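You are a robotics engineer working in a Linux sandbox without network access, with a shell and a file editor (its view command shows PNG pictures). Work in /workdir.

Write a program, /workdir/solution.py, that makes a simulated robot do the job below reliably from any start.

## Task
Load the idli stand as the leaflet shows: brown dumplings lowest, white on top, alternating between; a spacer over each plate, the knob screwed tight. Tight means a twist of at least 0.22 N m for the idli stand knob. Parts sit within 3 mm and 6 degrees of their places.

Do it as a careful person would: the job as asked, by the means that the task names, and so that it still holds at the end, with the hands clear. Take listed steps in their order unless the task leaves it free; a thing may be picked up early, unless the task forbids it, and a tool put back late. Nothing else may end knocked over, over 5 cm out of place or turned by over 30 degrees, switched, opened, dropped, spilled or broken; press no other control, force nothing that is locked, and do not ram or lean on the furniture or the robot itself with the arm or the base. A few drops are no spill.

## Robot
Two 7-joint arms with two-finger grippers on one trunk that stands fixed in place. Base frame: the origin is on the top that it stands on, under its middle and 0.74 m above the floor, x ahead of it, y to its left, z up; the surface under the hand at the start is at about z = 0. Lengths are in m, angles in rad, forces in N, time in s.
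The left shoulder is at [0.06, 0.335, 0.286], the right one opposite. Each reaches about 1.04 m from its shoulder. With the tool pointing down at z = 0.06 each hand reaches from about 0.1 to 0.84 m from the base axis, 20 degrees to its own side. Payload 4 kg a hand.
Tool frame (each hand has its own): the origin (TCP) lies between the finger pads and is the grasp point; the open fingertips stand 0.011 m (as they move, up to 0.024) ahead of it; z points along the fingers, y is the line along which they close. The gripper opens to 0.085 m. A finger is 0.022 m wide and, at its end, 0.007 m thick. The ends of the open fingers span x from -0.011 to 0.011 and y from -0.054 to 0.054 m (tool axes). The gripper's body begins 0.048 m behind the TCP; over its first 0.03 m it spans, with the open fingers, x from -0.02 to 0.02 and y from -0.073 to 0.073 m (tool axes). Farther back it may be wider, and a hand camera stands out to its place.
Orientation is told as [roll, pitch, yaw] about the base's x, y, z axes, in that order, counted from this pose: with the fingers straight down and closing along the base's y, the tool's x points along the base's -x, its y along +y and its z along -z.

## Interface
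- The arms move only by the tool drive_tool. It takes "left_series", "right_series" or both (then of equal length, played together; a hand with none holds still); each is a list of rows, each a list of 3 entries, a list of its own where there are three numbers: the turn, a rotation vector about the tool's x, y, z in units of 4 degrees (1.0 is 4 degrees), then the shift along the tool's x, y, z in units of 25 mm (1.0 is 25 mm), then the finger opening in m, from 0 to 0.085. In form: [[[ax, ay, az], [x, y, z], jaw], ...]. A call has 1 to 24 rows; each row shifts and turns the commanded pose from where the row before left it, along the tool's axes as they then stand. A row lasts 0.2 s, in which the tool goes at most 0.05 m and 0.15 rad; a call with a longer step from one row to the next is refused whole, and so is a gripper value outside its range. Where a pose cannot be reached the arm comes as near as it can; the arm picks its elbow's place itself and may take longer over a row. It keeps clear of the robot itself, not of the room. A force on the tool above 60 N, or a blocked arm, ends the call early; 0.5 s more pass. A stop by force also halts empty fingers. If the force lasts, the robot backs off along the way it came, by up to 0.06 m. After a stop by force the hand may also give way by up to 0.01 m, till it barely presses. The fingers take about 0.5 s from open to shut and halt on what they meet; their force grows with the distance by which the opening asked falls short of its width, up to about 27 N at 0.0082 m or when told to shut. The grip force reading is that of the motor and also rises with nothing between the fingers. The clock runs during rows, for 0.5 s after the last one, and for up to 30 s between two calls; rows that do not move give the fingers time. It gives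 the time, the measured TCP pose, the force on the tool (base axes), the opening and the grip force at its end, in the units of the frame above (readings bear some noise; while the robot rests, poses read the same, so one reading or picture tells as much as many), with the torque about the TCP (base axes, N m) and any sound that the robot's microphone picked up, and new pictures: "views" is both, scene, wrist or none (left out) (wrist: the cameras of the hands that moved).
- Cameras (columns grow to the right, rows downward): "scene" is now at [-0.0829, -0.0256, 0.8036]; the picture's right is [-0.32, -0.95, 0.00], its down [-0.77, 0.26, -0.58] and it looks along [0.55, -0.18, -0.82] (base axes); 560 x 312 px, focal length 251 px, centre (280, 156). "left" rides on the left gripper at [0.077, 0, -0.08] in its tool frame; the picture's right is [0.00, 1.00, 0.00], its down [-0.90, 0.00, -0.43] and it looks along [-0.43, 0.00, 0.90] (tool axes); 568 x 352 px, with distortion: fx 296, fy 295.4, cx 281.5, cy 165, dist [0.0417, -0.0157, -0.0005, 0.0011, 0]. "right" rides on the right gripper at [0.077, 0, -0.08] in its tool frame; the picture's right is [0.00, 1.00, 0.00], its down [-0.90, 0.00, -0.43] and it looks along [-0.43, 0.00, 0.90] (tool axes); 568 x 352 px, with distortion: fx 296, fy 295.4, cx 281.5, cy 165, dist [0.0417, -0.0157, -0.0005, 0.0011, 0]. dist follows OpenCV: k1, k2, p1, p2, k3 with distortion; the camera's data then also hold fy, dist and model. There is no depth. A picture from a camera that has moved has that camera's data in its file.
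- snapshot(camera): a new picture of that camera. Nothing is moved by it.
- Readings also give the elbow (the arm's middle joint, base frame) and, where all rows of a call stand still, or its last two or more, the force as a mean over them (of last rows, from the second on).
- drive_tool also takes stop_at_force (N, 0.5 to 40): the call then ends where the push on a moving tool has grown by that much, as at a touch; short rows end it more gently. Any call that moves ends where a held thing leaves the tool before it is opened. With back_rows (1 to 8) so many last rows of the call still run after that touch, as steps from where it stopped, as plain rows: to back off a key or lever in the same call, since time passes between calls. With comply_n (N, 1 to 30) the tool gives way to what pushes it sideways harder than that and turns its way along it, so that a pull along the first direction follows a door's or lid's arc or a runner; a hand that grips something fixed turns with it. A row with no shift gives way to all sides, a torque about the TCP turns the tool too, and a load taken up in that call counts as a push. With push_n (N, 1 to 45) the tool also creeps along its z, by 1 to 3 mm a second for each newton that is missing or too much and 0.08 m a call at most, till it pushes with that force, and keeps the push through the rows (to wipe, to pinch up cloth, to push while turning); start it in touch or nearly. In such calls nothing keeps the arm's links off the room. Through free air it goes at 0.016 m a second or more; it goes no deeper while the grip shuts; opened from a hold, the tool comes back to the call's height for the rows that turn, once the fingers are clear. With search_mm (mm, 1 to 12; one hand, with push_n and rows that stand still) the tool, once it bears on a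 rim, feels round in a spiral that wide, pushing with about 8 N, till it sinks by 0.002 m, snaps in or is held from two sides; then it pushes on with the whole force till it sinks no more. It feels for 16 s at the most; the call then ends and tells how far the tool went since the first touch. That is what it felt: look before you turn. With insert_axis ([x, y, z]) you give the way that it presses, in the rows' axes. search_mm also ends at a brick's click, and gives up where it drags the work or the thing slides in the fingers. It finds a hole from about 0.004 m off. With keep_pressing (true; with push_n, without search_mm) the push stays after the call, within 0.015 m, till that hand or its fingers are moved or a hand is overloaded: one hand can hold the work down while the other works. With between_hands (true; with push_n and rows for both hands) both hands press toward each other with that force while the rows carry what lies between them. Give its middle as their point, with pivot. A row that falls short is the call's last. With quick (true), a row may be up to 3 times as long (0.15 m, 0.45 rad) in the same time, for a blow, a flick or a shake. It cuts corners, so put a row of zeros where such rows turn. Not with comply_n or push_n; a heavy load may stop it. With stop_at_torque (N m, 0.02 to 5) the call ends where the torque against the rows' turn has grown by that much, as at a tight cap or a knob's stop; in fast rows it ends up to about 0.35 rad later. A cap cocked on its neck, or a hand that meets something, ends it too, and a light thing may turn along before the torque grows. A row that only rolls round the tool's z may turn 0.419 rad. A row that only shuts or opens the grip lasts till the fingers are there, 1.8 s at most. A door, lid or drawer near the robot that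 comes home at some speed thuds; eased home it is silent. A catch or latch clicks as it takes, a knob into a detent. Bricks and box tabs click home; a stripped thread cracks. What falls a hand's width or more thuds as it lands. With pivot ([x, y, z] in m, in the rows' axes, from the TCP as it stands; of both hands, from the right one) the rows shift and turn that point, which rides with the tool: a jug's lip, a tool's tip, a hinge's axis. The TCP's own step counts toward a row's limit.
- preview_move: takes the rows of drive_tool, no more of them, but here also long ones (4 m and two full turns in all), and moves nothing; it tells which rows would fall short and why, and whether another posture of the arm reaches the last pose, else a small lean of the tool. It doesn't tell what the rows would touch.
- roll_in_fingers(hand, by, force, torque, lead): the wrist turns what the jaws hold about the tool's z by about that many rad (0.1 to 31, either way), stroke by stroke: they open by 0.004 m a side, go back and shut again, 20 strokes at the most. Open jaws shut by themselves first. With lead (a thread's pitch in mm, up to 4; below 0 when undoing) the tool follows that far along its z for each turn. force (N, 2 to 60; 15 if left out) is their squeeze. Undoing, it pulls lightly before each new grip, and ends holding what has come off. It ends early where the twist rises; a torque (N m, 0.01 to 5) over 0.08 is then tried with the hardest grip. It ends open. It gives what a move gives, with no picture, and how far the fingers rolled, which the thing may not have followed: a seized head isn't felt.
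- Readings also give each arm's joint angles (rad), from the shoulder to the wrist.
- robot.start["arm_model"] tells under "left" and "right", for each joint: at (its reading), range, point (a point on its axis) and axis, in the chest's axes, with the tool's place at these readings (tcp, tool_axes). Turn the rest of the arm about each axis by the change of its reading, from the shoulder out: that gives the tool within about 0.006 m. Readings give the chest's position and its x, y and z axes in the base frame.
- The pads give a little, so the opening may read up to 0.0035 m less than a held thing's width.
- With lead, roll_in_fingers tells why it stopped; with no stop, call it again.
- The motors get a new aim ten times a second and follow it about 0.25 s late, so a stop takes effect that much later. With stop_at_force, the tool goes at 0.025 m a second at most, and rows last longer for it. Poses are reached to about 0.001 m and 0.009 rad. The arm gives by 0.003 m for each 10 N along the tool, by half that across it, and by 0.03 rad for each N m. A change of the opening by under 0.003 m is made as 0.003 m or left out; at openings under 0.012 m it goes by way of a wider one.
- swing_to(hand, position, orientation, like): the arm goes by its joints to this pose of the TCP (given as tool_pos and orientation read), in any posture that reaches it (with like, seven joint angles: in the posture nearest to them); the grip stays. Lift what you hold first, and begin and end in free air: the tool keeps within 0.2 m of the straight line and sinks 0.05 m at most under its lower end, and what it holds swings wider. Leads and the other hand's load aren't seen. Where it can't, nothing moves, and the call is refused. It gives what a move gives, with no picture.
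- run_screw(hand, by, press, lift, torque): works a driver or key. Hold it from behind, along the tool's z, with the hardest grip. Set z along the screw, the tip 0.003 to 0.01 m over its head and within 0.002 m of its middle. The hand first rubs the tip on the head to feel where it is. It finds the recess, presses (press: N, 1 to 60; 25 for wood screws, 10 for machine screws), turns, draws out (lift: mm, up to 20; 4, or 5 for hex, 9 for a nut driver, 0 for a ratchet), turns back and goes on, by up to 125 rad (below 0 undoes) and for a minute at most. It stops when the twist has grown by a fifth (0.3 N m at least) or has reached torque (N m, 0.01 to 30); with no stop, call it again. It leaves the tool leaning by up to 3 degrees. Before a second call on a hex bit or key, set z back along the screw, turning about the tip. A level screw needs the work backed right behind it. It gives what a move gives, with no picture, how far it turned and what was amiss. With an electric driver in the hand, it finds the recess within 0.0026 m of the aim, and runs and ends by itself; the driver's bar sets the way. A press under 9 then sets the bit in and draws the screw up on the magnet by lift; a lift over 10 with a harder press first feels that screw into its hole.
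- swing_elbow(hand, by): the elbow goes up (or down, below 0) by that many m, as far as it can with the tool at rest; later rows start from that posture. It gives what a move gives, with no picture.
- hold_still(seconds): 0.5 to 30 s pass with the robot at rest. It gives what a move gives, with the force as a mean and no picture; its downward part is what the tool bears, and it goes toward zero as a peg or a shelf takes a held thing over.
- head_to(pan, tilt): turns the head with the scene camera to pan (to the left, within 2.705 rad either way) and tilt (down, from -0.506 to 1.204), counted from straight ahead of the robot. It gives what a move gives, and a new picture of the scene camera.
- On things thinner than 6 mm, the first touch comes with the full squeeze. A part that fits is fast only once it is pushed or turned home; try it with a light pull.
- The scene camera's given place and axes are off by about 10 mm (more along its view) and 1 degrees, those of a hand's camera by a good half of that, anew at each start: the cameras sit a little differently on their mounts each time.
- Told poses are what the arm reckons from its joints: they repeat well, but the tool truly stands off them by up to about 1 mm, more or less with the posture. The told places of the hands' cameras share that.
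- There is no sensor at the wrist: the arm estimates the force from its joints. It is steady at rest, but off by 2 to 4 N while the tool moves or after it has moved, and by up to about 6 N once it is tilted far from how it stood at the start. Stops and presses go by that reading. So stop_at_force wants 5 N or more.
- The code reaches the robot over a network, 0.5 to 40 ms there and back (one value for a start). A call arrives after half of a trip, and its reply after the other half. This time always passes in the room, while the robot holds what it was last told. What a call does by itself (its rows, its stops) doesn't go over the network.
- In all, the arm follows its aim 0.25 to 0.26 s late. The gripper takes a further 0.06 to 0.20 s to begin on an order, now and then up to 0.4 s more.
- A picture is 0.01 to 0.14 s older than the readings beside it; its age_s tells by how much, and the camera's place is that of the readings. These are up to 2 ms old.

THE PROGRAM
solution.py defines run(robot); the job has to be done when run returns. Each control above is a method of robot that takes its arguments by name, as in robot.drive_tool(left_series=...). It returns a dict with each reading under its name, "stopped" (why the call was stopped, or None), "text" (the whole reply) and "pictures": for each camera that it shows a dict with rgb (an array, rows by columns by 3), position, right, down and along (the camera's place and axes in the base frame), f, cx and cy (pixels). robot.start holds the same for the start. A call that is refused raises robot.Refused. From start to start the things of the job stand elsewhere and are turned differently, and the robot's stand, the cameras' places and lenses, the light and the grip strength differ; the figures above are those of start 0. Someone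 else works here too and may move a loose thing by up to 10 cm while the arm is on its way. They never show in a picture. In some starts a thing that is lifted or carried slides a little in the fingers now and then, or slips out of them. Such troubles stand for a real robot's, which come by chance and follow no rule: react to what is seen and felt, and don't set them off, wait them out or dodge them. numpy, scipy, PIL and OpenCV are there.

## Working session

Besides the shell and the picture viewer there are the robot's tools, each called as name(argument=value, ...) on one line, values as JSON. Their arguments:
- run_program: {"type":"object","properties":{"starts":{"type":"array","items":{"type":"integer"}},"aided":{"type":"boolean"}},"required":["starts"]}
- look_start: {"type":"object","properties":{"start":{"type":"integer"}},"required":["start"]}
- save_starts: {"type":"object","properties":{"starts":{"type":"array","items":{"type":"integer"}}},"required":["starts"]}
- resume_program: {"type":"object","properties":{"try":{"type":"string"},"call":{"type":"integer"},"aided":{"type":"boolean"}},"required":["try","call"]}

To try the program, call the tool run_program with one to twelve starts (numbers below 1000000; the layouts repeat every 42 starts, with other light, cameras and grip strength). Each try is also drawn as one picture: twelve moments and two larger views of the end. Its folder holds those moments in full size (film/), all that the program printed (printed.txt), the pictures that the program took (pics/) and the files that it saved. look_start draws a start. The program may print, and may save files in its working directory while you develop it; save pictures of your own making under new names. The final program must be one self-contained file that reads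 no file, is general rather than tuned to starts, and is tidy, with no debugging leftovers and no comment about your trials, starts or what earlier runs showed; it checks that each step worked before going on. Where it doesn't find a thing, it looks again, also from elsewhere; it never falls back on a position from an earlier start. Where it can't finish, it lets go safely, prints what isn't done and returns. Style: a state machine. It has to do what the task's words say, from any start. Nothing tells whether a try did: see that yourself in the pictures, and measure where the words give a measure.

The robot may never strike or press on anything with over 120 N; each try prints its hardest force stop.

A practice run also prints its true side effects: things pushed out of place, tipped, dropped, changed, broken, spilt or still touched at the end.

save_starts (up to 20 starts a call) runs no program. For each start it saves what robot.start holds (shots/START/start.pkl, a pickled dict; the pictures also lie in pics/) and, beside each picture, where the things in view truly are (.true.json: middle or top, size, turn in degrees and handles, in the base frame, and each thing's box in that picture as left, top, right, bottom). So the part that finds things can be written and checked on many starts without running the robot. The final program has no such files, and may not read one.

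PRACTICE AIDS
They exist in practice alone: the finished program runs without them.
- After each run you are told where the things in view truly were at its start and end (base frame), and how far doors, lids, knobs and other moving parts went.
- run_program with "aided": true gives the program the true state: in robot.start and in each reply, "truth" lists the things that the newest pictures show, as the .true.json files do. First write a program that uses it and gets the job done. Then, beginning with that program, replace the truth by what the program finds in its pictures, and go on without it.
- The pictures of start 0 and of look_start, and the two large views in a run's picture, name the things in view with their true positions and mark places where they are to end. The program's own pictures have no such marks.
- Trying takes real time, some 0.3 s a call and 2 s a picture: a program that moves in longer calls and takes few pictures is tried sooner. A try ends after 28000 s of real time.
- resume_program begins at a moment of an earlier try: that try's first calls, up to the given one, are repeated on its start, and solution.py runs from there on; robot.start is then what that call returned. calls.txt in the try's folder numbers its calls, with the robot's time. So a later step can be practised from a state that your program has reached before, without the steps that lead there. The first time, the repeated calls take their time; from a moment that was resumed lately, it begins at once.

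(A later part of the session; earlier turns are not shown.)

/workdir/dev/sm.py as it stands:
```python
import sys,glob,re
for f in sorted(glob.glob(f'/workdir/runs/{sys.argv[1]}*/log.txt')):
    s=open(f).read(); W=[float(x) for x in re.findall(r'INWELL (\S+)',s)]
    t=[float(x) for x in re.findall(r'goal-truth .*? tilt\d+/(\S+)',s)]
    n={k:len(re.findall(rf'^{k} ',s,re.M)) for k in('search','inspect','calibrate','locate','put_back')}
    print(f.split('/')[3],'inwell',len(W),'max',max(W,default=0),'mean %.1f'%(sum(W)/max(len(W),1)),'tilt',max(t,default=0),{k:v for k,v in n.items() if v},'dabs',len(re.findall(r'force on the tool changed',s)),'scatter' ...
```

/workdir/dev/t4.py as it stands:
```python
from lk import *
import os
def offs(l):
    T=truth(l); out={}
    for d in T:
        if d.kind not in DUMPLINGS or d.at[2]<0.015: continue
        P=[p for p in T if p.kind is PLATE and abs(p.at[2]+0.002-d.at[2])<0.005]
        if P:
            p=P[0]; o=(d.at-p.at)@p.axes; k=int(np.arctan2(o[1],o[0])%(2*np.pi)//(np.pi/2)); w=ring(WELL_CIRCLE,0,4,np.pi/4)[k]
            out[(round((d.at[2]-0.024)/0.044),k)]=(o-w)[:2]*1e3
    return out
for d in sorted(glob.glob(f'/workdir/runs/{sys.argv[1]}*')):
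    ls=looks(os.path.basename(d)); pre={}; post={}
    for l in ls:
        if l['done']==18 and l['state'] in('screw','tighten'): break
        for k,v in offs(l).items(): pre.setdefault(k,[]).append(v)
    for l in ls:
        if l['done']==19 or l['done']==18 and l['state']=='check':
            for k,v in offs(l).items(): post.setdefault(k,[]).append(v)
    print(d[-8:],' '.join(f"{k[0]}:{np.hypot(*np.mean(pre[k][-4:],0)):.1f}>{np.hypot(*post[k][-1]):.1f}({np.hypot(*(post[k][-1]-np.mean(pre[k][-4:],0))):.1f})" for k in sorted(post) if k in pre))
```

run_program(starts=[132,133,134,135,136,137,138,139,140,141,142,143], aided=true)

```text
start 132: the program ran to its end; ended at 1142 s after 654 calls; force stops 0; side effects: none; picture: runs/076_start132/film.png
truly, at the start (base frame, m): idli stand foot middle [0.311, 0.17, 0.081], turned -92.0 degrees; idli plate middle [0.231, 0.348, 0.013], turned -88.0 degrees; brass spacer middle [0.031, 0.141, 0.009], turned 96.0 degrees; ragi dumpling middle [0.277, 0.017, 0.021], turned -99.0 degrees; ragi dumpling middle [0.334, -0.061, 0.021], turned -62.0 degrees; ragi dumpling middle [0.392, -0.138, 0.021], turned -25.0 degrees; ragi dumpling middle [0.247, -0.185, 0.021], turned 12.0 degrees; idli plate middle [0.42, 0.38, 0.013], turned -70.0 degrees; brass spacer middle [0.024, 0.089, 0.009], turned 99.0 degrees; ragi dumpling middle [0.412, -0.004, 0.021], turned 49.0 degrees; rice dumpling middle [0.267, -0.051, 0.021], turned 86.0 degrees; ragi dumpling middle [0.324, -0.128, 0.021], turned 123.0 degrees; rice dumpling middle [0.381, -0.205, 0.021], turned 160.0 degrees; idli plate middle [0.35, 0.62, 0.013], turned -101.0 degrees; brass spacer middle [0.068, 0.236, 0.009], turned -111.0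 degrees; rice dumpling middle [0.345, 0.006, 0.021], turned -163.0 degrees
truly, at the end (base frame, m): idli stand foot middle [0.313, 0.172, 0.081], turned -95.0 degrees; idli plate middle [0.313, 0.172, 0.035], turned -152.0 degrees; ragi dumpling middle [0.291, 0.212, 0.084], turned -47.0 degrees; idli plate middle [0.312, 0.172, 0.079], turned -16.0 degrees; rice dumpling middle [0.324, 0.215, 0.128], turned 146.0 degrees; idli plate middle [0.313, 0.172, 0.123], turned -150.0 degrees; rice dumpling middle [0.272, 0.149, 0.084], turned -167.0 degrees; rice dumpling middle [0.268, 0.183, 0.128], turned -149.0 degrees; rice dumpling middle [0.3, 0.127, 0.128], turned -155.0 degrees; rice dumpling middle [0.356, 0.16, 0.128], turned -168.0 degrees; idli stand knob middle [0.313, 0.172, 0.169], turned 17.0 degrees
CHECK: brown dumpling of tier 2 has to be set right
The idli stand is loaded and its knob is tight.
tilted []
done 19 troubles 1 real 939

start 133: the program ran to its end; ended at 1234 s after 671 calls; force stops 0; side effects: none; picture: runs/076_start133/film.png
truly, at the start (base frame, m): idli stand foot middle [0.357, 0.189, 0.081], turned -171.0 degrees; idli plate middle [0.225, 0.401, 0.013], turned -90.0 degrees; brass spacer middle [-0.005, 0.121, 0.009], turned 167.0 degrees; ragi dumpling middle [0.256, -0.007, 0.021], turned -85.0 degrees; ragi dumpling middle [0.331, -0.068, 0.021], turned -48.0 degrees; ragi dumpling middle [0.405, -0.129, 0.021], turned -11.0 degrees; ragi dumpling middle [0.276, -0.21, 0.021], turned 26.0 degrees; idli plate middle [0.42, 0.38, 0.013], turned -70.0 degrees; brass spacer middle [0.124, 0.106, 0.009], turned 66.0 degrees; ragi dumpling middle [0.392, 0.006, 0.021], turned 63.0 degrees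; rice dumpling middle [0.263, -0.074, 0.021], turned 100.0 degrees; ragi dumpling middle [0.337, -0.136, 0.021], turned 137.0 degrees; rice dumpling middle [0.411, -0.197, 0.021], turned 174.0 degrees; idli plate middle [0.184, 0.666, 0.013], turned -101.0 degrees; brass spacer middle [0.173, 0.043, 0.009], turned 159.0 degrees; rice dumpling middle [0.324, 0.0, 0.021], turned -149.0 degrees
truly, at the end (base frame, m): idli stand foot middle [0.356, 0.187, 0.081], turned 117.0 degrees; idli plate middle [0.357, 0.187, 0.079], turned -118.0 degrees; ragi dumpling middle [0.314, 0.173, 0.084], turned -85.0 degrees; idli plate middle [0.357, 0.187, 0.035], turned -163.0 degrees; rice dumpling middle [0.376, 0.228, 0.128], turned -53.0 degrees; rice dumpling middle [0.338, 0.145, 0.128], turned 74.0 degrees; idli plate middle [0.357, 0.187, 0.123], turned 109.0 degrees; rice dumpling middle [0.342, 0.23, 0.084], turned 161.0 degrees; rice dumpling middle [0.314, 0.206, 0.128], turned 124.0 degrees; rice dumpling middle [0.399, 0.169, 0.128], turned 32.0 degrees; idli stand knob middle [0.356, 0.187, 0.169], turned 68.0 degrees
FILL: the brown dumpling slipped
CHECK: brown dumpling of tier 1 has to be set right
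The idli stand is loaded and its knob is tight.
tilted []
done 19 troubles 2 real 1010

start 134: the program ran to its end; ended at 1951 s after 1228 calls; force stops 0; side effects: none; picture: runs/076_start134/film.png
truly, at the start (base frame, m): idli stand foot middle [0.308, 0.187, 0.081], turned 88.0 degrees; idli plate middle [0.214, 0.41, 0.013], turned -86.0 degrees; brass spacer middle [0.139, 0.208, 0.009], turned -124.0 degrees; ragi dumpling middle [0.288, 0.01, 0.021], turned -92.0 degrees; ragi dumpling middle [0.354, -0.06, 0.021], turned -55.0 degrees; ragi dumpling middle [0.419, -0.131, 0.021], turned -18.0 degrees; ragi dumpling middle [0.281, -0.194, 0.021], turned 19.0 degrees; idli plate middle [0.421, 0.38, 0.013], turned -73.0 degrees; brass spacer middle [0.446, 0.107, 0.009], turned 88.0 degrees; ragi dumpling middle [0.424, 0.005, 0.021], turned 56.0 degrees; rice dumpling middle [0.286, -0.058, 0.021], turned 93.0 degrees; ragi dumpling middle [0.351, -0.128, 0.021], turned 130.0 degrees; rice dumpling middle [0.417, -0.199, 0.021], turned 167.0 degrees; idli plate middle [0.293, 0.678, 0.013], turned -156.0 degrees; brass spacer middle [-0.014, 0.09, 0.009], turned 22.0 degrees; rice dumpling middle [0.356, 0.008, 0.021], turned -156.0 degrees
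truly, at the end (base frame, m): idli stand foot middle [0.305, 0.186, 0.081], turned 91.0 degrees; idli plate middle [0.306, 0.186, 0.079], turned -75.0 degrees; idli plate middle [0.306, 0.186, 0.035], turned -29.0 degrees; rice dumpling middle [0.344, 0.162, 0.084], turned 43.0 degrees; rice dumpling middle [0.349, 0.196, 0.128], turned 167.0 degrees; idli plate middle [0.306, 0.186, 0.123], turned -31.0 degrees; brass spacer middle [0.305, 0.186, 0.145], turned -33.0 degrees; rice dumpling middle [0.267, 0.208, 0.084], turned -135.0 degrees; rice dumpling middle [0.295, 0.229, 0.128], turned -157.0 degrees; rice dumpling middle [0.262, 0.174, 0.128], turned -111.0 degrees; rice dumpling middle [0.315, 0.141, 0.128], turned 54.0 degrees; idli stand knob middle [0.305, 0.186, 0.169], turned 120.0 degrees
CARRY: the brown dumpling does not sit in the fingers as it did
CARRY: the brown dumpling does not sit in the fingers as it did
CARRY: the brown dumpling does not sit in the fingers as it did
CARRY: the brown dumpling does not sit in the fingers as it did
PICK: the brown dumpling is not where it was
CARRY: the brown dumpling does not sit in the fingers as it did
CARRY: the brown dumpling does not sit in the fingers as it did
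CARRY: the brown dumpling does not sit in the fingers as it did
CARRY: the brown dumpling does not sit in the fingers as it did
CARRY: the brown dumpling does not sit in the fingers as it did
CARRY: the brown dumpling does not sit in the fingers as it did
CARRY: the brown dumpling does not sit in the fingers as it did
CARRY: the brown dumpling does not sit in the fingers as it did
CARRY: the brown dumpling does not sit in the fingers as it did
TIGHTEN: the knob does not get tight
The idli stand is loaded and its knob is tight.
tilted []
done 19 troubles 15 real 1569

start 135: the program ran to its end; ended at 1269 s after 720 calls; force stops 0; side effects: none; picture: runs/076_start135/film.png
truly, at the start (base frame, m): idli stand foot middle [0.332, 0.128, 0.081], turned -93.0 degrees; idli plate middle [0.234, 0.321, 0.013], turned -103.0 degrees; brass spacer middle [0.47, 0.112, 0.009], turned -77.0 degrees; ragi dumpling middle [0.286, -0.043, 0.021], turned -86.0 degrees; ragi dumpling middle [0.359, -0.106, 0.021], turned -49.0 degrees; ragi dumpling middle [0.431, -0.169, 0.021], turned -12.0 degrees; ragi dumpling middle [0.301, -0.247, 0.021], turned 25.0 degrees; idli plate middle [0.437, 0.316, 0.013], turned -85.0 degrees; brass spacer middle [0.434, 0.198, 0.009], turned -18.0 degrees; ragi dumpling middle [0.422, -0.033, 0.021], turned 62.0 degrees; rice dumpling middle [0.291, -0.111, 0.021], turned 99.0 degrees; ragi dumpling middle [0.364, -0.174, 0.021], turned 136.0 degrees; rice dumpling middle [0.436, -0.237, 0.021], turned 173.0 degrees; idli plate middle [0.451, 0.546, 0.013], turned 100.0 degrees; brass spacer middle [0.237, 0.142, 0.009], turned 146.0 degrees; rice dumpling middle [0.354, -0.038, 0.021], turned -150.0 degrees
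truly, at the end (base frame, m): idli stand foot middle [0.332, 0.13, 0.081], turned -92.0 degrees; idli plate middle [0.333, 0.13, 0.035], turned -166.0 degrees; brass spacer middle [0.332, 0.13, 0.145], turned -97.0 degrees; idli plate middle [0.332, 0.131, 0.079], turned -122.0 degrees; rice dumpling middle [0.292, 0.154, 0.128], turned 80.0 degrees; rice dumpling middle [0.356, 0.169, 0.128], turned 143.0 degrees; idli plate middle [0.332, 0.13, 0.123], turned 14.0 degrees; rice dumpling middle [0.309, 0.092, 0.128], turned -96.0 degrees; rice dumpling middle [0.371, 0.107, 0.128], turned -98.0 degrees; idli stand knob middle [0.332, 0.13, 0.169], turned -169.0 degrees
CALIBRATE: the plate to measure the camera by is not where it was
PICK: the way down to the spacer has to be planned anew
CHECK: brown dumpling of tier 2 has to be set right
CHECK: plate of tier 3 has to be set right
The idli stand is loaded and its knob is tight.
tilted []
done 19 troubles 4 real 1063

start 136: the program ran to its end; ended at 1406 s after 799 calls; force stops 0; side effects: none; picture: runs/076_start136/film.png
truly, at the start (base frame, m): idli stand foot middle [0.695, 0.035, 0.081], turned -101.0 degrees; idli plate middle [0.432, 0.165, 0.013], turned 177.0 degrees; brass spacer middle [0.288, 0.043, 0.009], turned 55.0 degrees; ragi dumpling middle [0.369, -0.044, 0.021], turned 180.0 degrees; ragi dumpling middle [0.3, -0.112, 0.021], turned -143.0 degrees; ragi dumpling middle [0.232, -0.18, 0.021], turned -106.0 degrees; ragi dumpling middle [0.165, -0.044, 0.021], turned -69.0 degrees; idli plate middle [0.728, -0.16, 0.013], turned -161.0 degrees; brass spacer middle [0.311, 0.131, 0.009], turned -110.0 degrees; ragi dumpling middle [0.368, -0.18, 0.021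], turned -32.0 degrees; rice dumpling middle [0.301, -0.044, 0.021], turned 5.0 degrees; ragi dumpling middle [0.232, -0.112, 0.021], turned 42.0 degrees; rice dumpling middle [0.164, -0.18, 0.021], turned 79.0 degrees; idli plate middle [1.006, -0.195, 0.013], turned -112.0 degrees; brass spacer middle [0.573, 0.081, 0.009], turned -9.0 degrees; rice dumpling middle [0.368, -0.112, 0.021], turned 116.0 degrees
truly, at the end (base frame, m): idli stand foot middle [0.669, 0.059, 0.081], turned -102.0 degrees; idli plate middle [0.669, 0.059, 0.079], turned -174.0 degrees; ragi dumpling middle [0.624, 0.055, 0.04], turned -45.0 degrees; idli plate middle [0.669, 0.059, 0.035], turned -129.0 degrees; rice dumpling middle [0.714, 0.063, 0.128], turned 109.0 degrees; idli plate middle [0.669, 0.059, 0.123], turned -39.0 degrees; rice dumpling middle [0.633, 0.088, 0.084], turned -174.0 degrees; rice dumpling middle [0.623, 0.055, 0.128], turned -92.0 degrees; rice dumpling middle [0.664, 0.105, 0.128], turned 17.0 degrees; rice dumpling middle [0.674, 0.013, 0.128], turned -3.0 degrees; idli stand knob middle [0.669, 0.059, 0.169], turned 166.0 degrees; leaflet middle [0.53, -0.369, 0.133], turned 178.0 degrees
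CARRY: the brown dumpling does not sit in the fingers as it did
CHECK: brown dumpling of tier 1 is not seen in its place
PICK: the way down to the brown dumpling has to be planned anew
CARRY: the brown dumpling does not sit in the fingers as it did
CHECK: brown dumpling of tier 1 is not seen in its place
PICK: the spacer slipped
PICK: the left hand did not get there (stopped in row 3 (left hand): the force on the tool changed by as much as was asked; the commanded pose now lies on the row's line, as far along as the tool got)
PICK: the way down to the brown dumpling has to be planned anew
CARRY: the right arm's swing was stopped (stopped (right hand): the held thing left the tool; the commanded pose is now the measured one)
The idli stand is loaded and its knob is tight.
tilted []
done 19 troubles 9 real 1097

start 137: the program ran to its end; ended at 1751 s after 990 calls; force stops 0; side effects: none; picture: runs/076_start137/film.png
truly, at the start (base frame, m): idli stand foot middle [0.309, -0.259, 0.081], turned -95.0 degrees; idli plate middle [0.233, -0.067, 0.013], turned -85.0 degrees; brass spacer middle [0.146, -0.266, 0.009], turned 15.0 degrees; ragi dumpling middle [0.318, -0.428, 0.021], turned -84.0 degrees; ragi dumpling middle [0.392, -0.489, 0.021], turned -47.0 degrees; ragi dumpling middle [0.467, -0.549, 0.021], turned -10.0 degrees; ragi dumpling middle [0.339, -0.631, 0.021], turned 27.0 degrees; idli plate middle [0.457, -0.068, 0.013], turned -78.0 degrees; ragi dumpling middle [0.453, -0.414, 0.021], turned 64.0 degrees; rice dumpling middle [0.325, -0.496, 0.021], turned 101.0 degrees; ragi dumpling middle [0.4, -0.556, 0.021], turned 138.0 degrees; rice dumpling middle [0.474, -0.617, 0.021], turned 175.0 degrees; idli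 plate middle [0.268, 0.2, 0.013], turned 175.0 degrees; brass spacer middle [0.19, -0.247, 0.009], turned 71.0 degrees; rice dumpling middle [0.385, -0.421, 0.021], turned -148.0 degrees; rice dumpling middle [0.46, -0.482, 0.021], turned -111.0 degrees
truly, at the end (base frame, m): idli stand foot middle [0.309, -0.257, 0.081], turned -103.0 degrees; idli plate middle [0.31, -0.257, 0.035], turned -63.0 degrees; ragi dumpling middle [0.296, -0.302, 0.04], turned 18.0 degrees; ragi dumpling middle [0.329, -0.297, 0.084], turned 70.0 degrees; idli plate middle [0.309, -0.257, 0.079], turned -19.0 degrees; brass spacer middle [0.31, -0.257, 0.145], turned -167.0 degrees; rice dumpling middle [0.324, -0.212, 0.128], turned -118.0 degrees; idli plate middle [0.31, -0.257, 0.123], turned 26.0 degrees; rice dumpling middle [0.268, -0.277, 0.084], turned -163.0 degrees; rice dumpling middle [0.267, -0.24, 0.128], turned -86.0 degrees; rice dumpling middle [0.296, -0.3, 0.128], turned -53.0 degrees; rice dumpling middle [0.353, -0.272, 0.128], turned 36.0 degrees; idli stand knob middle [0.309, -0.257, 0.169], turned 17.0 degrees
PICK: the fingers did not shut on the knob
PICK: the way down to the knob has to be planned anew
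CHECK: brown dumpling of tier 1 has to be set right
CARRY: the white dumpling does not sit in the fingers as it did
CHECK: white dumpling of tier 2 is not seen in its place
CARRY: the brown dumpling does not sit in the fingers as it did
CHECK: brown dumpling of tier 2 has to be set right
CHECK: plate of tier 3 has to be set right
PICK: the spacer slipped
PICK: the white dumpling slipped
CARRY: the white dumpling does not sit in the fingers as it did
CHECK: white dumpling of tier 3 is not seen in its place
CARRY: the stand is not where it was
The idli stand is loaded and its knob is tight.
tilted []
done 19 troubles 13 real 1281

start 138: the program ran to its end; ended at 1817 s after 950 calls; force stops 0; side effects: none; picture: runs/076_start138/film.png
truly, at the start (base frame, m): idli stand foot middle [0.315, -0.267, 0.081], turned -77.0 degrees; idli plate middle [0.248, -0.038, 0.013], turned -100.0 degrees; brass spacer middle [0.422, -0.282, 0.009], turned -16.0 degrees; ragi dumpling middle [0.266, -0.463, 0.021], turned -71.0 degrees; ragi dumpling middle [0.353, -0.505, 0.021], turned -34.0 degrees; ragi dumpling middle [0.44, -0.547, 0.021], turned 3.0 degrees; ragi dumpling middle [0.333, -0.655, 0.021], turned 40.0 degrees; idli plate middle [0.48, -0.027, 0.013], turned -83.0 degrees; brass spacer middle [0.513, -0.334, 0.009], turned -45.0 degrees; ragi dumpling middle [0.395, -0.418, 0.021], turned 77.0 degrees; rice dumpling middle [0.289, -0.527, 0.021], turned 114.0 degrees; ragi dumpling middle [0.375, -0.569, 0.021], turned 151.0 degrees; rice dumpling middle [0.462, -0.611, 0.021], turned -172.0 degrees; idli plate middle [0.346, 0.199, 0.013], turned 165.0 degrees; brass spacer middle [0.172, -0.216, 0.009], turned -80.0 degrees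; rice dumpling middle [0.331, -0.44, 0.021], turned -135.0 degrees
truly, at the end (base frame, m): idli stand foot middle [0.316, -0.267, 0.081], turned -75.0 degrees; idli plate middle [0.316, -0.267, 0.035], turned -142.0 degrees; brass spacer middle [0.316, -0.267, 0.145], turned 66.0 degrees; ragi dumpling middle [0.312, -0.312, 0.041], turned 19.0 degrees; ragi dumpling middle [0.344, -0.303, 0.084], turned 122.0 degrees; idli plate middle [0.316, -0.267, 0.079], turned -8.0 degrees; rice dumpling middle [0.27, -0.26, 0.128], turned 107.0 degrees; rice dumpling middle [0.361, -0.272, 0.128], turned -160.0 degrees; idli plate middle [0.316, -0.267, 0.123], turned 37.0 degrees; rice dumpling middle [0.279, -0.294, 0.084], turned -84.0 degrees; rice dumpling middle [0.353, -0.239, 0.084], turned 14.0 degrees; rice dumpling middle [0.311, -0.312, 0.128], turned -8.0 degrees; rice dumpling middle [0.323, -0.221, 0.128], turned -41.0 degrees; idli stand knob middle [0.316, -0.267, 0.169], turned 58.0 degrees
PICK: the plate is not where it was
PICK: the plate slipped
CHECK: brown dumpling of tier 1 has to be set right
PICK: the way down to the brown dumpling has to be planned anew
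CARRY: the stand is not where it was
The idli stand is loaded and its knob is tight.
tilted []
done 19 troubles 5 real 1401

start 139: the program ran to its end; ended at 1154 s after 617 calls; force stops 0; side effects: none; picture: runs/076_start139/film.png
truly, at the start (base frame, m): idli stand foot middle [0.328, 0.146, 0.081], turned -94.0 degrees; idli plate middle [0.217, 0.34, 0.013], turned -101.0 degrees; brass spacer middle [0.427, 0.079, 0.009], turned -157.0 degrees; ragi dumpling middle [0.291, -0.035, 0.021], turned -89.0 degrees; ragi dumpling middle [0.36, -0.102, 0.021], turned -52.0 degrees; ragi dumpling middle [0.43, -0.169, 0.021], turned -15.0 degrees; ragi dumpling middle [0.295, -0.239, 0.021], turned 22.0 degrees; idli plate middle [0.432, 0.346, 0.013], turned -83.0 degrees; brass spacer middle [0.454, 0.129, 0.009], turned 84.0 degrees; ragi dumpling middle [0.427, -0.033, 0.021], turned 59.0 degrees; rice dumpling middle [0.292, -0.103, 0.021], turned 96.0 degrees; ragi dumpling middle [0.362, -0.17, 0.021], turned 133.0 degrees; rice dumpling middle [0.431, -0.237, 0.021], turned 170.0 degrees; idli plate middle [0.393, 0.602, 0.013], turned -23.0 degrees; brass spacer middle [0.208, 0.197, 0.009], turned -63.0 degrees; rice dumpling middle [0.359, -0.034, 0.021], turned -153.0 degrees
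truly, at the end (base frame, m): idli stand foot middle [0.329, 0.147, 0.081], turned -95.0 degrees; idli plate middle [0.329, 0.147, 0.035], turned 180.0 degrees; ragi dumpling middle [0.329, 0.103, 0.084], turned -79.0 degrees; idli plate middle [0.329, 0.147, 0.079], turned -45.0 degrees; rice dumpling middle [0.3, 0.183, 0.128], turned 34.0 degrees; rice dumpling middle [0.365, 0.176, 0.128], turned 118.0 degrees; idli plate middle [0.329, 0.147, 0.123], turned -96.0 degrees; brass spacer middle [0.329, 0.147, 0.145], turned -103.0 degrees; rice dumpling middle [0.284, 0.147, 0.084], turned -135.0 degrees; rice dumpling middle [0.294, 0.119, 0.128], turned -108.0 degrees; rice dumpling middle [0.359, 0.112, 0.128], turned 74.0 degrees; idli stand knob middle [0.329, 0.147, 0.169], turned -106.0 degrees
The idli stand is loaded and its knob is tight.
tilted []
done 19 troubles 0 real 935

start 140: the program ran to its end; ended at 1302 s after 731 calls; force stops 0; side effects: none; picture: runs/076_start140/film.png
truly, at the start (base frame, m): idli stand foot middle [0.353, 0.234, 0.081], turned -100.0 degrees; idli plate middle [0.236, 0.427, 0.013], turned -89.0 degrees; ragi dumpling middle [0.321, 0.087, 0.021], turned -108.0 degrees; ragi dumpling middle [0.366, 0.002, 0.021], turned -71.0 degrees; ragi dumpling middle [0.41, -0.083, 0.021], turned -34.0 degrees; ragi dumpling middle [0.26, -0.107, 0.021], turned 3.0 degrees; idli plate middle [0.457, 0.416, 0.013], turned -89.0 degrees; ragi dumpling middle [0.451, 0.046, 0.021], turned 40.0 degrees; rice dumpling middle [0.301, 0.023, 0.021], turned 77.0 degrees; ragi dumpling middle [0.345, -0.063, 0.021], turned 114.0 degrees; rice dumpling middle [0.39, -0.148, 0.021], turned 151.0 degrees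; idli plate middle [0.251, 0.68, 0.013], turned 147.0 degrees; rice dumpling middle [0.386, 0.067, 0.021], turned -172.0 degrees; rice dumpling middle [0.431, -0.018, 0.021], turned -135.0 degrees; rice dumpling middle [0.28, -0.042, 0.021], turned -98.0 degrees; rice dumpling middle [0.325, -0.128, 0.021], turned -61.0 degrees
truly, at the end (base frame, m): idli stand foot middle [0.355, 0.239, 0.081], turned -113.0 degrees; idli plate middle [0.354, 0.239, 0.079], turned -69.0 degrees; ragi dumpling middle [0.372, 0.28, 0.084], turned -96.0 degrees; ragi dumpling middle [0.334, 0.197, 0.084], turned 93.0 degrees; idli plate middle [0.355, 0.239, 0.035], turned -113.0 degrees; rice dumpling middle [0.396, 0.219, 0.084], turned 131.0 degrees; ragi dumpling middle [0.371, 0.196, 0.04], turned 51.0 degrees; idli plate middle [0.354, 0.238, 0.123], turned 67.0 degrees; rice dumpling middle [0.337, 0.281, 0.128], turned 160.0 degrees; rice dumpling middle [0.312, 0.221, 0.128], turned 157.0 degrees; rice dumpling middle [0.371, 0.195, 0.128], turned 5.0 degrees; idli stand knob middle [0.355, 0.239, 0.169], turned -29.0 degrees; dumpling tray middle [0.355, -0.03, 0.005], turned -108.0 degrees
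CARRY: the brown dumpling does not sit in the fingers as it did
CHECK: brown dumpling of tier 2 is not seen in its place
PICK: the way down to the plate has to be planned anew
The idli stand is loaded and its knob is tight.
tilted []
done 19 troubles 3 real 1044

start 141: the program ran to its end; ended at 1494 s after 761 calls; force stops 0; side effects: none; picture: runs/076_start141/film.png
truly, at the start (base frame, m): idli stand foot middle [0.351, 0.132, 0.081], turned -103.0 degrees; idli plate middle [0.285, 0.325, 0.013], turned -90.0 degrees; brass spacer middle [0.134, -0.04, 0.009], turned 82.0 degrees; ragi dumpling middle [0.315, -0.053, 0.021], turned -89.0 degrees; ragi dumpling middle [0.384, -0.12, 0.021], turned -52.0 degrees; ragi dumpling middle [0.453, -0.187, 0.021], turned -15.0 degrees; ragi dumpling middle [0.318, -0.257, 0.021], turned 22.0 degrees; idli plate middle [0.47, 0.33, 0.013], turned -70.0 degrees; brass spacer middle [0.199, 0.064, 0.009], turned -152.0 degrees; ragi dumpling middle [0.451, -0.051, 0.021], turned 59.0 degrees; rice dumpling middle [0.316, -0.121, 0.021], turned 96.0 degrees; ragi dumpling middle [0.385, -0.188, 0.021], turned 133.0 degrees; rice dumpling middle [0.454, -0.255, 0.021], turned 170.0 degrees; idli plate middle [0.298, 0.589, 0.013], turned 124.0 degrees; brass spacer middle [0.105, 0.21, 0.009], turned -63.0 degrees; rice dumpling middle [0.383, -0.052, 0.021], turned -153.0 degrees
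truly, at the end (base frame, m): idli stand foot middle [0.352, 0.131, 0.081], turned -180.0 degrees; idli plate middle [0.352, 0.131, 0.035], turned -155.0 degrees; idli plate middle [0.352, 0.131, 0.079], turned -111.0 degrees; brass spacer middle [0.351, 0.131, 0.057], turned 92.0 degrees; rice dumpling middle [0.366, 0.175, 0.128], turned -40.0 degrees; rice dumpling middle [0.394, 0.117, 0.128], turned 54.0 degrees; idli plate middle [0.351, 0.131, 0.123], turned 114.0 degrees; brass spacer middle [0.352, 0.131, 0.101], turned -170.0 degrees; rice dumpling middle [0.307, 0.147, 0.128], turned 136.0 degrees; rice dumpling middle [0.336, 0.089, 0.128], turned -1.0 degrees; idli stand knob middle [0.352, 0.131, 0.169], turned -121.0 degrees
CHECK: brown dumpling of tier 1 is not seen in its place
The idli stand is loaded and its knob is tight.
tilted []
done 19 troubles 1 real 1174

start 142: the program ran to its end; ended at 1074 s after 595 calls; force stops 0; side effects: none; picture: runs/076_start142/film.png
truly, at the start (base frame, m): idli stand foot middle [0.537, -0.035, 0.081], turned -179.0 degrees; idli plate middle [0.721, 0.084, 0.013], turned 162.0 degrees; brass spacer middle [0.463, 0.127, 0.009], turned -72.0 degrees; ragi dumpling middle [0.349, -0.027, 0.021], turned -173.0 degrees; ragi dumpling middle [0.29, -0.102, 0.021], turned -136.0 degrees; ragi dumpling middle [0.231, -0.178, 0.021], turned -99.0 degrees; ragi dumpling middle [0.146, -0.052, 0.021], turned -62.0 degrees; idli plate middle [0.73, -0.17, 0.013], turned -160.0 degrees; brass spacer middle [0.455, 0.059, 0.009], turned 103.0 degrees; ragi dumpling middle [0.366, -0.161, 0.021], turned -25.0 degrees; rice dumpling middle [0.281, -0.035, 0.021], turned 12.0 degrees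; ragi dumpling middle [0.222, -0.111, 0.021], turned 49.0 degrees; rice dumpling middle [0.163, -0.187, 0.021], turned 86.0 degrees; idli plate middle [0.97, -0.098, 0.013], turned -63.0 degrees; brass spacer middle [0.166, 0.084, 0.009], turned -89.0 degrees; rice dumpling middle [0.357, -0.094, 0.021], turned 123.0 degrees
truly, at the end (base frame, m): idli stand foot middle [0.471, -0.045, 0.081], turned 175.0 degrees; idli plate middle [0.471, -0.045, 0.035], turned -148.0 degrees; brass spacer middle [0.471, -0.046, 0.101], turned -102.0 degrees; ragi dumpling middle [0.48, 0.0, 0.04], turned 177.0 degrees; idli plate middle [0.471, -0.045, 0.079], turned 167.0 degrees; brass spacer middle [0.471, -0.045, 0.057], turned 93.0 degrees; ragi dumpling middle [0.425, -0.035, 0.04], turned -133.0 degrees; rice dumpling middle [0.482, -0.002, 0.128], turned -57.0 degrees; idli plate middle [0.471, -0.046, 0.123], turned 31.0 degrees; brass spacer middle [0.471, -0.045, 0.145], turned -142.0 degrees; rice dumpling middle [0.43, -0.069, 0.084], turned 126.0 degrees; rice dumpling middle [0.426, -0.034, 0.128], turned -130.0 degrees; rice dumpling middle [0.46, -0.089, 0.128], turned -154.0 degrees; idli stand knob middle [0.471, -0.045, 0.169], turned 42.0 degrees; leaflet middle [0.558, -0.361, 0.133], turned 179.0 degrees
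CHECK: white dumpling of tier 3 has to be set right
The idli stand is loaded and its knob is tight.
tilted []
done 19 troubles 1 real 925

start 143: the program ran to its end; ended at 1704 s after 952 calls; force stops 0; side effects: none; picture: runs/076_start143/film.png
truly, at the start (base frame, m): idli stand foot middle [0.357, -0.162, 0.081], turned -91.0 degrees; idli plate middle [0.163, -0.03, 0.013], turned -86.0 degrees; brass spacer middle [0.532, -0.161, 0.009], turned 146.0 degrees; ragi dumpling middle [0.28, -0.369, 0.021], turned -76.0 degrees; ragi dumpling middle [0.362, -0.419, 0.021], turned -39.0 degrees; ragi dumpling middle [0.444, -0.469, 0.021], turned -2.0 degrees; ragi dumpling middle [0.328, -0.567, 0.021], turned 35.0 degrees; idli plate middle [0.448, 0.031, 0.013], turned -77.0 degrees; brass spacer middle [0.483, -0.209, 0.009], turned -101.0 degrees; ragi dumpling middle [0.412, -0.337, 0.021], turned 72.0 degrees; rice dumpling middle [0.296, -0.435, 0.021], turned 109.0 degrees; ragi dumpling middle [0.378, -0.485, 0.021], turned 146.0 degrees; rice dumpling middle [0.46, -0.535, 0.021], turned -177.0 degrees; idli plate middle [0.462, 0.267, 0.013], turned -159.0 degrees; brass spacer middle [0.464, -0.149, 0.009], turned -49.0 degrees; rice dumpling middle [0.346, -0.353, 0.021], turned -140.0 degrees
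truly, at the end (base frame, m): idli stand foot middle [0.357, -0.16, 0.081], turned -101.0 degrees; idli plate middle [0.358, -0.16, 0.079], turned -164.0 degrees; ragi dumpling middle [0.314, -0.172, 0.041], turned 64.0 degrees; ragi dumpling middle [0.372, -0.202, 0.04], turned 104.0 degrees; ragi dumpling middle [0.335, -0.2, 0.084], turned -164.0 degrees; idli plate middle [0.358, -0.16, 0.035], turned -118.0 degrees; rice dumpling middle [0.344, -0.116, 0.128], turned -165.0 degrees; ragi dumpling middle [0.383, -0.118, 0.084], turned -155.0 degrees; rice dumpling middle [0.372, -0.203, 0.128], turned -135.0 degrees; idli plate middle [0.358, -0.16, 0.123], turned -118.0 degrees; brass spacer middle [0.357, -0.16, 0.145], turned -39.0 degrees; rice dumpling middle [0.398, -0.181, 0.084], turned -86.0 degrees; rice dumpling middle [0.315, -0.172, 0.128], turned 3.0 degrees; rice dumpling middle [0.403, -0.146, 0.128], turned 37.0 degrees; idli stand knob middle [0.357, -0.16, 0.169], turned -75.0 degrees
CALIBRATE: the plate to measure the camera by is not where it was
CARRY: the white dumpling does not sit in the fingers as it did
CHECK: white dumpling of tier 3 is not seen in its place
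CARRY: the white dumpling does not sit in the fingers as it did
CHECK: white dumpling of tier 3 is not seen in its place
SCREW: the knob did not catch the thread
The idli stand is loaded and its knob is tight.
tilted []
done 19 troubles 6 real 1263
```

```bash
cd /workdir/dev; ./py sm.py 076; ./py t4.py 076; for s in 132 133 134 135 136 137 138 139 140 141 142 143; do echo $s $(grep -h "twist" ../runs/076_start$s/log.txt | sed 's/   twist//' | tr '\n' ';') strokes $(grep -c "stroke" ../runs/076_start$s/log.txt) grip $(grep stroke ../runs/076_start$s/log.txt | tail -1 | awk '{print $NF}'); done
```

```text
076_start132 inwell 9 max 1.8 mean 1.0 tilt 0.0 {'search': 1, 'calibrate': 2} dabs 17 scatter ['0.24', '0.42']
076_start133 inwell 9 max 2.2 mean 1.3 tilt 0.0 {'search': 3, 'inspect': 2, 'calibrate': 2} dabs 8 scatter ['0.54', '0.49']
076_start134 inwell 10 max 1.9 mean 0.9 tilt 0.0 {'search': 1, 'inspect': 5, 'calibrate': 2, 'put_back': 5} dabs 12 scatter ['0.30', '0.23']
076_start135 inwell 10 max 1.3 mean 0.8 tilt 0.0 {'search': 1, 'calibrate': 3} dabs 13 scatter ['0.64', '0.36']
076_start136 inwell 9 max 1.7 mean 0.9 tilt 0.0 {'search': 5, 'inspect': 6, 'calibrate': 2} dabs 23 scatter ['0.81', '0.34']
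076_start137 inwell 9 max 2.1 mean 1.3 tilt 0.0 {'search': 6, 'inspect': 7, 'calibrate': 2} dabs 21 scatter ['0.41', '0.42']
076_start138 inwell 10 max 1.9 mean 1.0 tilt 0.0 {'search': 3, 'inspect': 21, 'calibrate': 2} dabs 19 scatter ['0.70', '0.47']
076_start139 inwell 9 max 2.0 mean 1.2 tilt 0.0 {'search': 5, 'calibrate': 2} dabs 10 scatter ['0.24', '0.53']
076_start140 inwell 10 max 1.7 mean 1.0 tilt 0.0 {'search': 2, 'inspect': 1, 'calibrate': 2} dabs 17 scatter ['0.39', '0.44']
076_start141 inwell 9 max 2.0 mean 1.1 tilt 0.0 {'search': 10, 'inspect': 11, 'calibrate': 1} dabs 12 scatter ['0.95']
076_start142 inwell 9 max 1.7 mean 1.1 tilt 0.0 {'search': 1, 'calibrate': 1} dabs 10 scatter ['0.36']
076_start143 inwell 10 max 1.3 mean 0.7 tilt 0.0 {'search': 4, 'inspect': 7, 'calibrate': 3, 'put_back': 1} dabs 16 scatter ['0.31', '0.23']
start132 0:1.8>1.6(0.9) 0:0.9>1.1(1.0) 0:0.4>0.4(0.2) 0:0.7>0.4(1.1) 1:1.8>1.5(0.6) 1:1.1>1.3(0.6) 1:0.6>0.7(0.8) 1:0.6>0.4(0.5) 2:1.7>1.7(2.1)
start133 0:1.4>2.1(2.8) 0:0.9>3.4(3.1) 0:1.0>2.9(1.8) 0:2.2>1.4(3.1) 1:1.0>1.6(2.2) 1:2.1>1.8(0.5) 1:1.2>1.1(2.2) 2:0.9>1.3(2.2) 2:0.9>1.2(2.0)
start134 0:1.3>0.4(1.5) 0:0.6>0.7(0.7) 0:1.3>1.4(0.8) 0:0.4>0.4(0.7) 1:0.6>2.1(1.9) 1:1.1>0.8(0.4) 1:0.4>1.3(1.0) 1:1.9>1.3(0.7) 2:0.4>2.0(2.2) 2:1.3>1.6(1.4)
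start135 0:0.4>0.5(0.8) 0:1.7>2.2(0.5) 0:0.4>0.9(0.7) 0:0.4>0.5(0.8) 1:1.0>0.9(1.0) 1:0.7>0.9(1.4) 1:0.4>0.9(1.0) 1:0.7>0.7(0.0) 2:0.5>0.5(0.0) 2:0.8>0.6(1.4)
start136 0:0.8>2.1(1.4) 0:1.4>1.7(0.8) 0:1.7>1.8(1.0) 0:0.8>1.1(1.2) 1:0.8>1.0(0.8) 1:0.4>0.3(0.6) 1:1.3>0.8(0.6) 1:0.4>0.3(0.6) 2:0.9>1.1(0.2)
start137 0:1.2>0.3(0.9) 0:1.1>0.3(1.4) 0:0.7>2.6(2.0) 0:1.2>1.3(0.8) 1:1.3>0.9(1.6) 1:1.3>1.2(1.1) 1:0.7>0.4(0.5) 1:2.1>1.4(1.4) 2:2.0>1.8(0.8)
start138 0:1.9>1.7(0.9) 0:0.6>0.5(0.6) 0:1.3>0.9(0.6) 0:1.0>0.5(0.5) 1:1.8>0.4(1.6) 1:1.1>0.8(1.5) 1:1.1>0.7(0.6) 1:1.0>0.8(0.8) 2:0.6>0.7(0.8) 2:0.5>1.5(1.2)
start139 0:1.0>1.6(1.5) 0:1.4>0.7(0.7) 0:0.1>0.7(0.8) 0:2.0>0.7(1.5) 1:1.0>1.4(1.2) 1:1.0>1.0(0.2) 1:2.1>2.0(0.8) 2:0.7>0.3(1.0) 2:0.9>0.3(0.8)
start140 0:1.3>1.3(0.2) 0:1.2>1.7(0.7) 0:1.1>0.7(0.7) 0:1.1>0.7(0.7) 1:0.7>1.3(1.3) 1:0.3>1.2(1.0) 1:1.3>1.2(0.5) 1:1.1>1.3(0.6) 2:0.4>0.4(0.5) 2:1.7>0.4(1.6)
start141 0:1.1>2.9(3.6) 0:0.6>2.5(3.0) 0:1.0>2.9(2.7) 0:1.8>1.8(3.3) 1:1.2>1.6(1.3) 1:1.5>2.5(1.0) 1:0.9>2.3(2.0) 2:0.3>2.5(2.8) 2:1.7>1.8(1.6)
start142 0:1.2>0.7(1.4) 0:0.7>0.4(1.0) 0:0.9>1.4(1.4) 0:1.4>1.2(1.4) 1:1.1>2.0(1.0) 1:1.1>1.4(1.4) 1:1.7>2.6(1.0) 1:1.1>1.1(0.0) 2:0.6>0.6(0.0)
start143 0:0.1>2.1(2.1) 0:0.1>1.9(1.7) 0:0.1>2.1(2.1) 0:1.9>1.4(0.5) 1:1.1>0.7(0.7) 1:1.5>1.3(1.6) 1:0.5>3.2(2.9) 1:0.5>2.1(2.3) 2:1.0>1.1(0.3) 2:1.1>0.6(0.6) 2:1.3>1.8(0.8)
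132 0.39 idle 0.04 (16); strokes 7 grip 23.1
133 -0.09 idle -0.07 (10); 0.38 idle -0.04 (22); strokes 9 grip 19.4
134 -0.18 idle -0.17 (6); -0.03 idle -0.23 (18); -0.02 idle -0.24 (22); -0.06 idle -0.25 (26); -0.10 idle -0.25 (30); -0.11 idle -0.25 (34); -0.06 idle -0.26 (38); -0.04 idle -0.26 (42); 0.01 idle -0.27 (46); -0.11 idle -0.27 (50); -0.00 idle -0.27 (54); -0.08 idle -0.27 (58); -0.01 idle -0.28 (62); -0.06 idle -0.27 (66); -0.16 idle -0.28 (70); -0.03 idle -0.28 (74); -0.06 idle -0.29 (78); -0.16 idle -0.29 (82); -0.02 idle -0.29 (86); -0.07 idle -0.29 (90); -0.11 idle -0.39 (4); -0.08 idle -0.38 (8); strokes 27 grip 20.4
135 -0.07 idle -0.06 (16); 0.17 idle -0.06 (20); 0.25 idle -0.06 (24); strokes 9 grip 20.5
136 0.56 idle 0.07 (14); strokes 6 grip 31.5
137 0.43 idle 0.00 (20); strokes 9 grip 44.3
138 0.25 idle 0.09 (4); 0.30 idle 0.10 (18); 0.32 idle 0.11 (22); 0.45 idle 0.12 (26); strokes 9 grip 20.4
139 0.28 idle -0.02 (16); strokes 7 grip 26.1
140 0.03 idle -0.10 (14); 0.31 idle -0.09 (18); strokes 7 grip 32.6
141 0.36 idle 0.07 (18); strokes 8 grip 22.1
142 0.62 idle 0.10 (16); strokes 7 grip 33.9
143 0.49 idle 0.15 (18); strokes 8 grip 43.5
```

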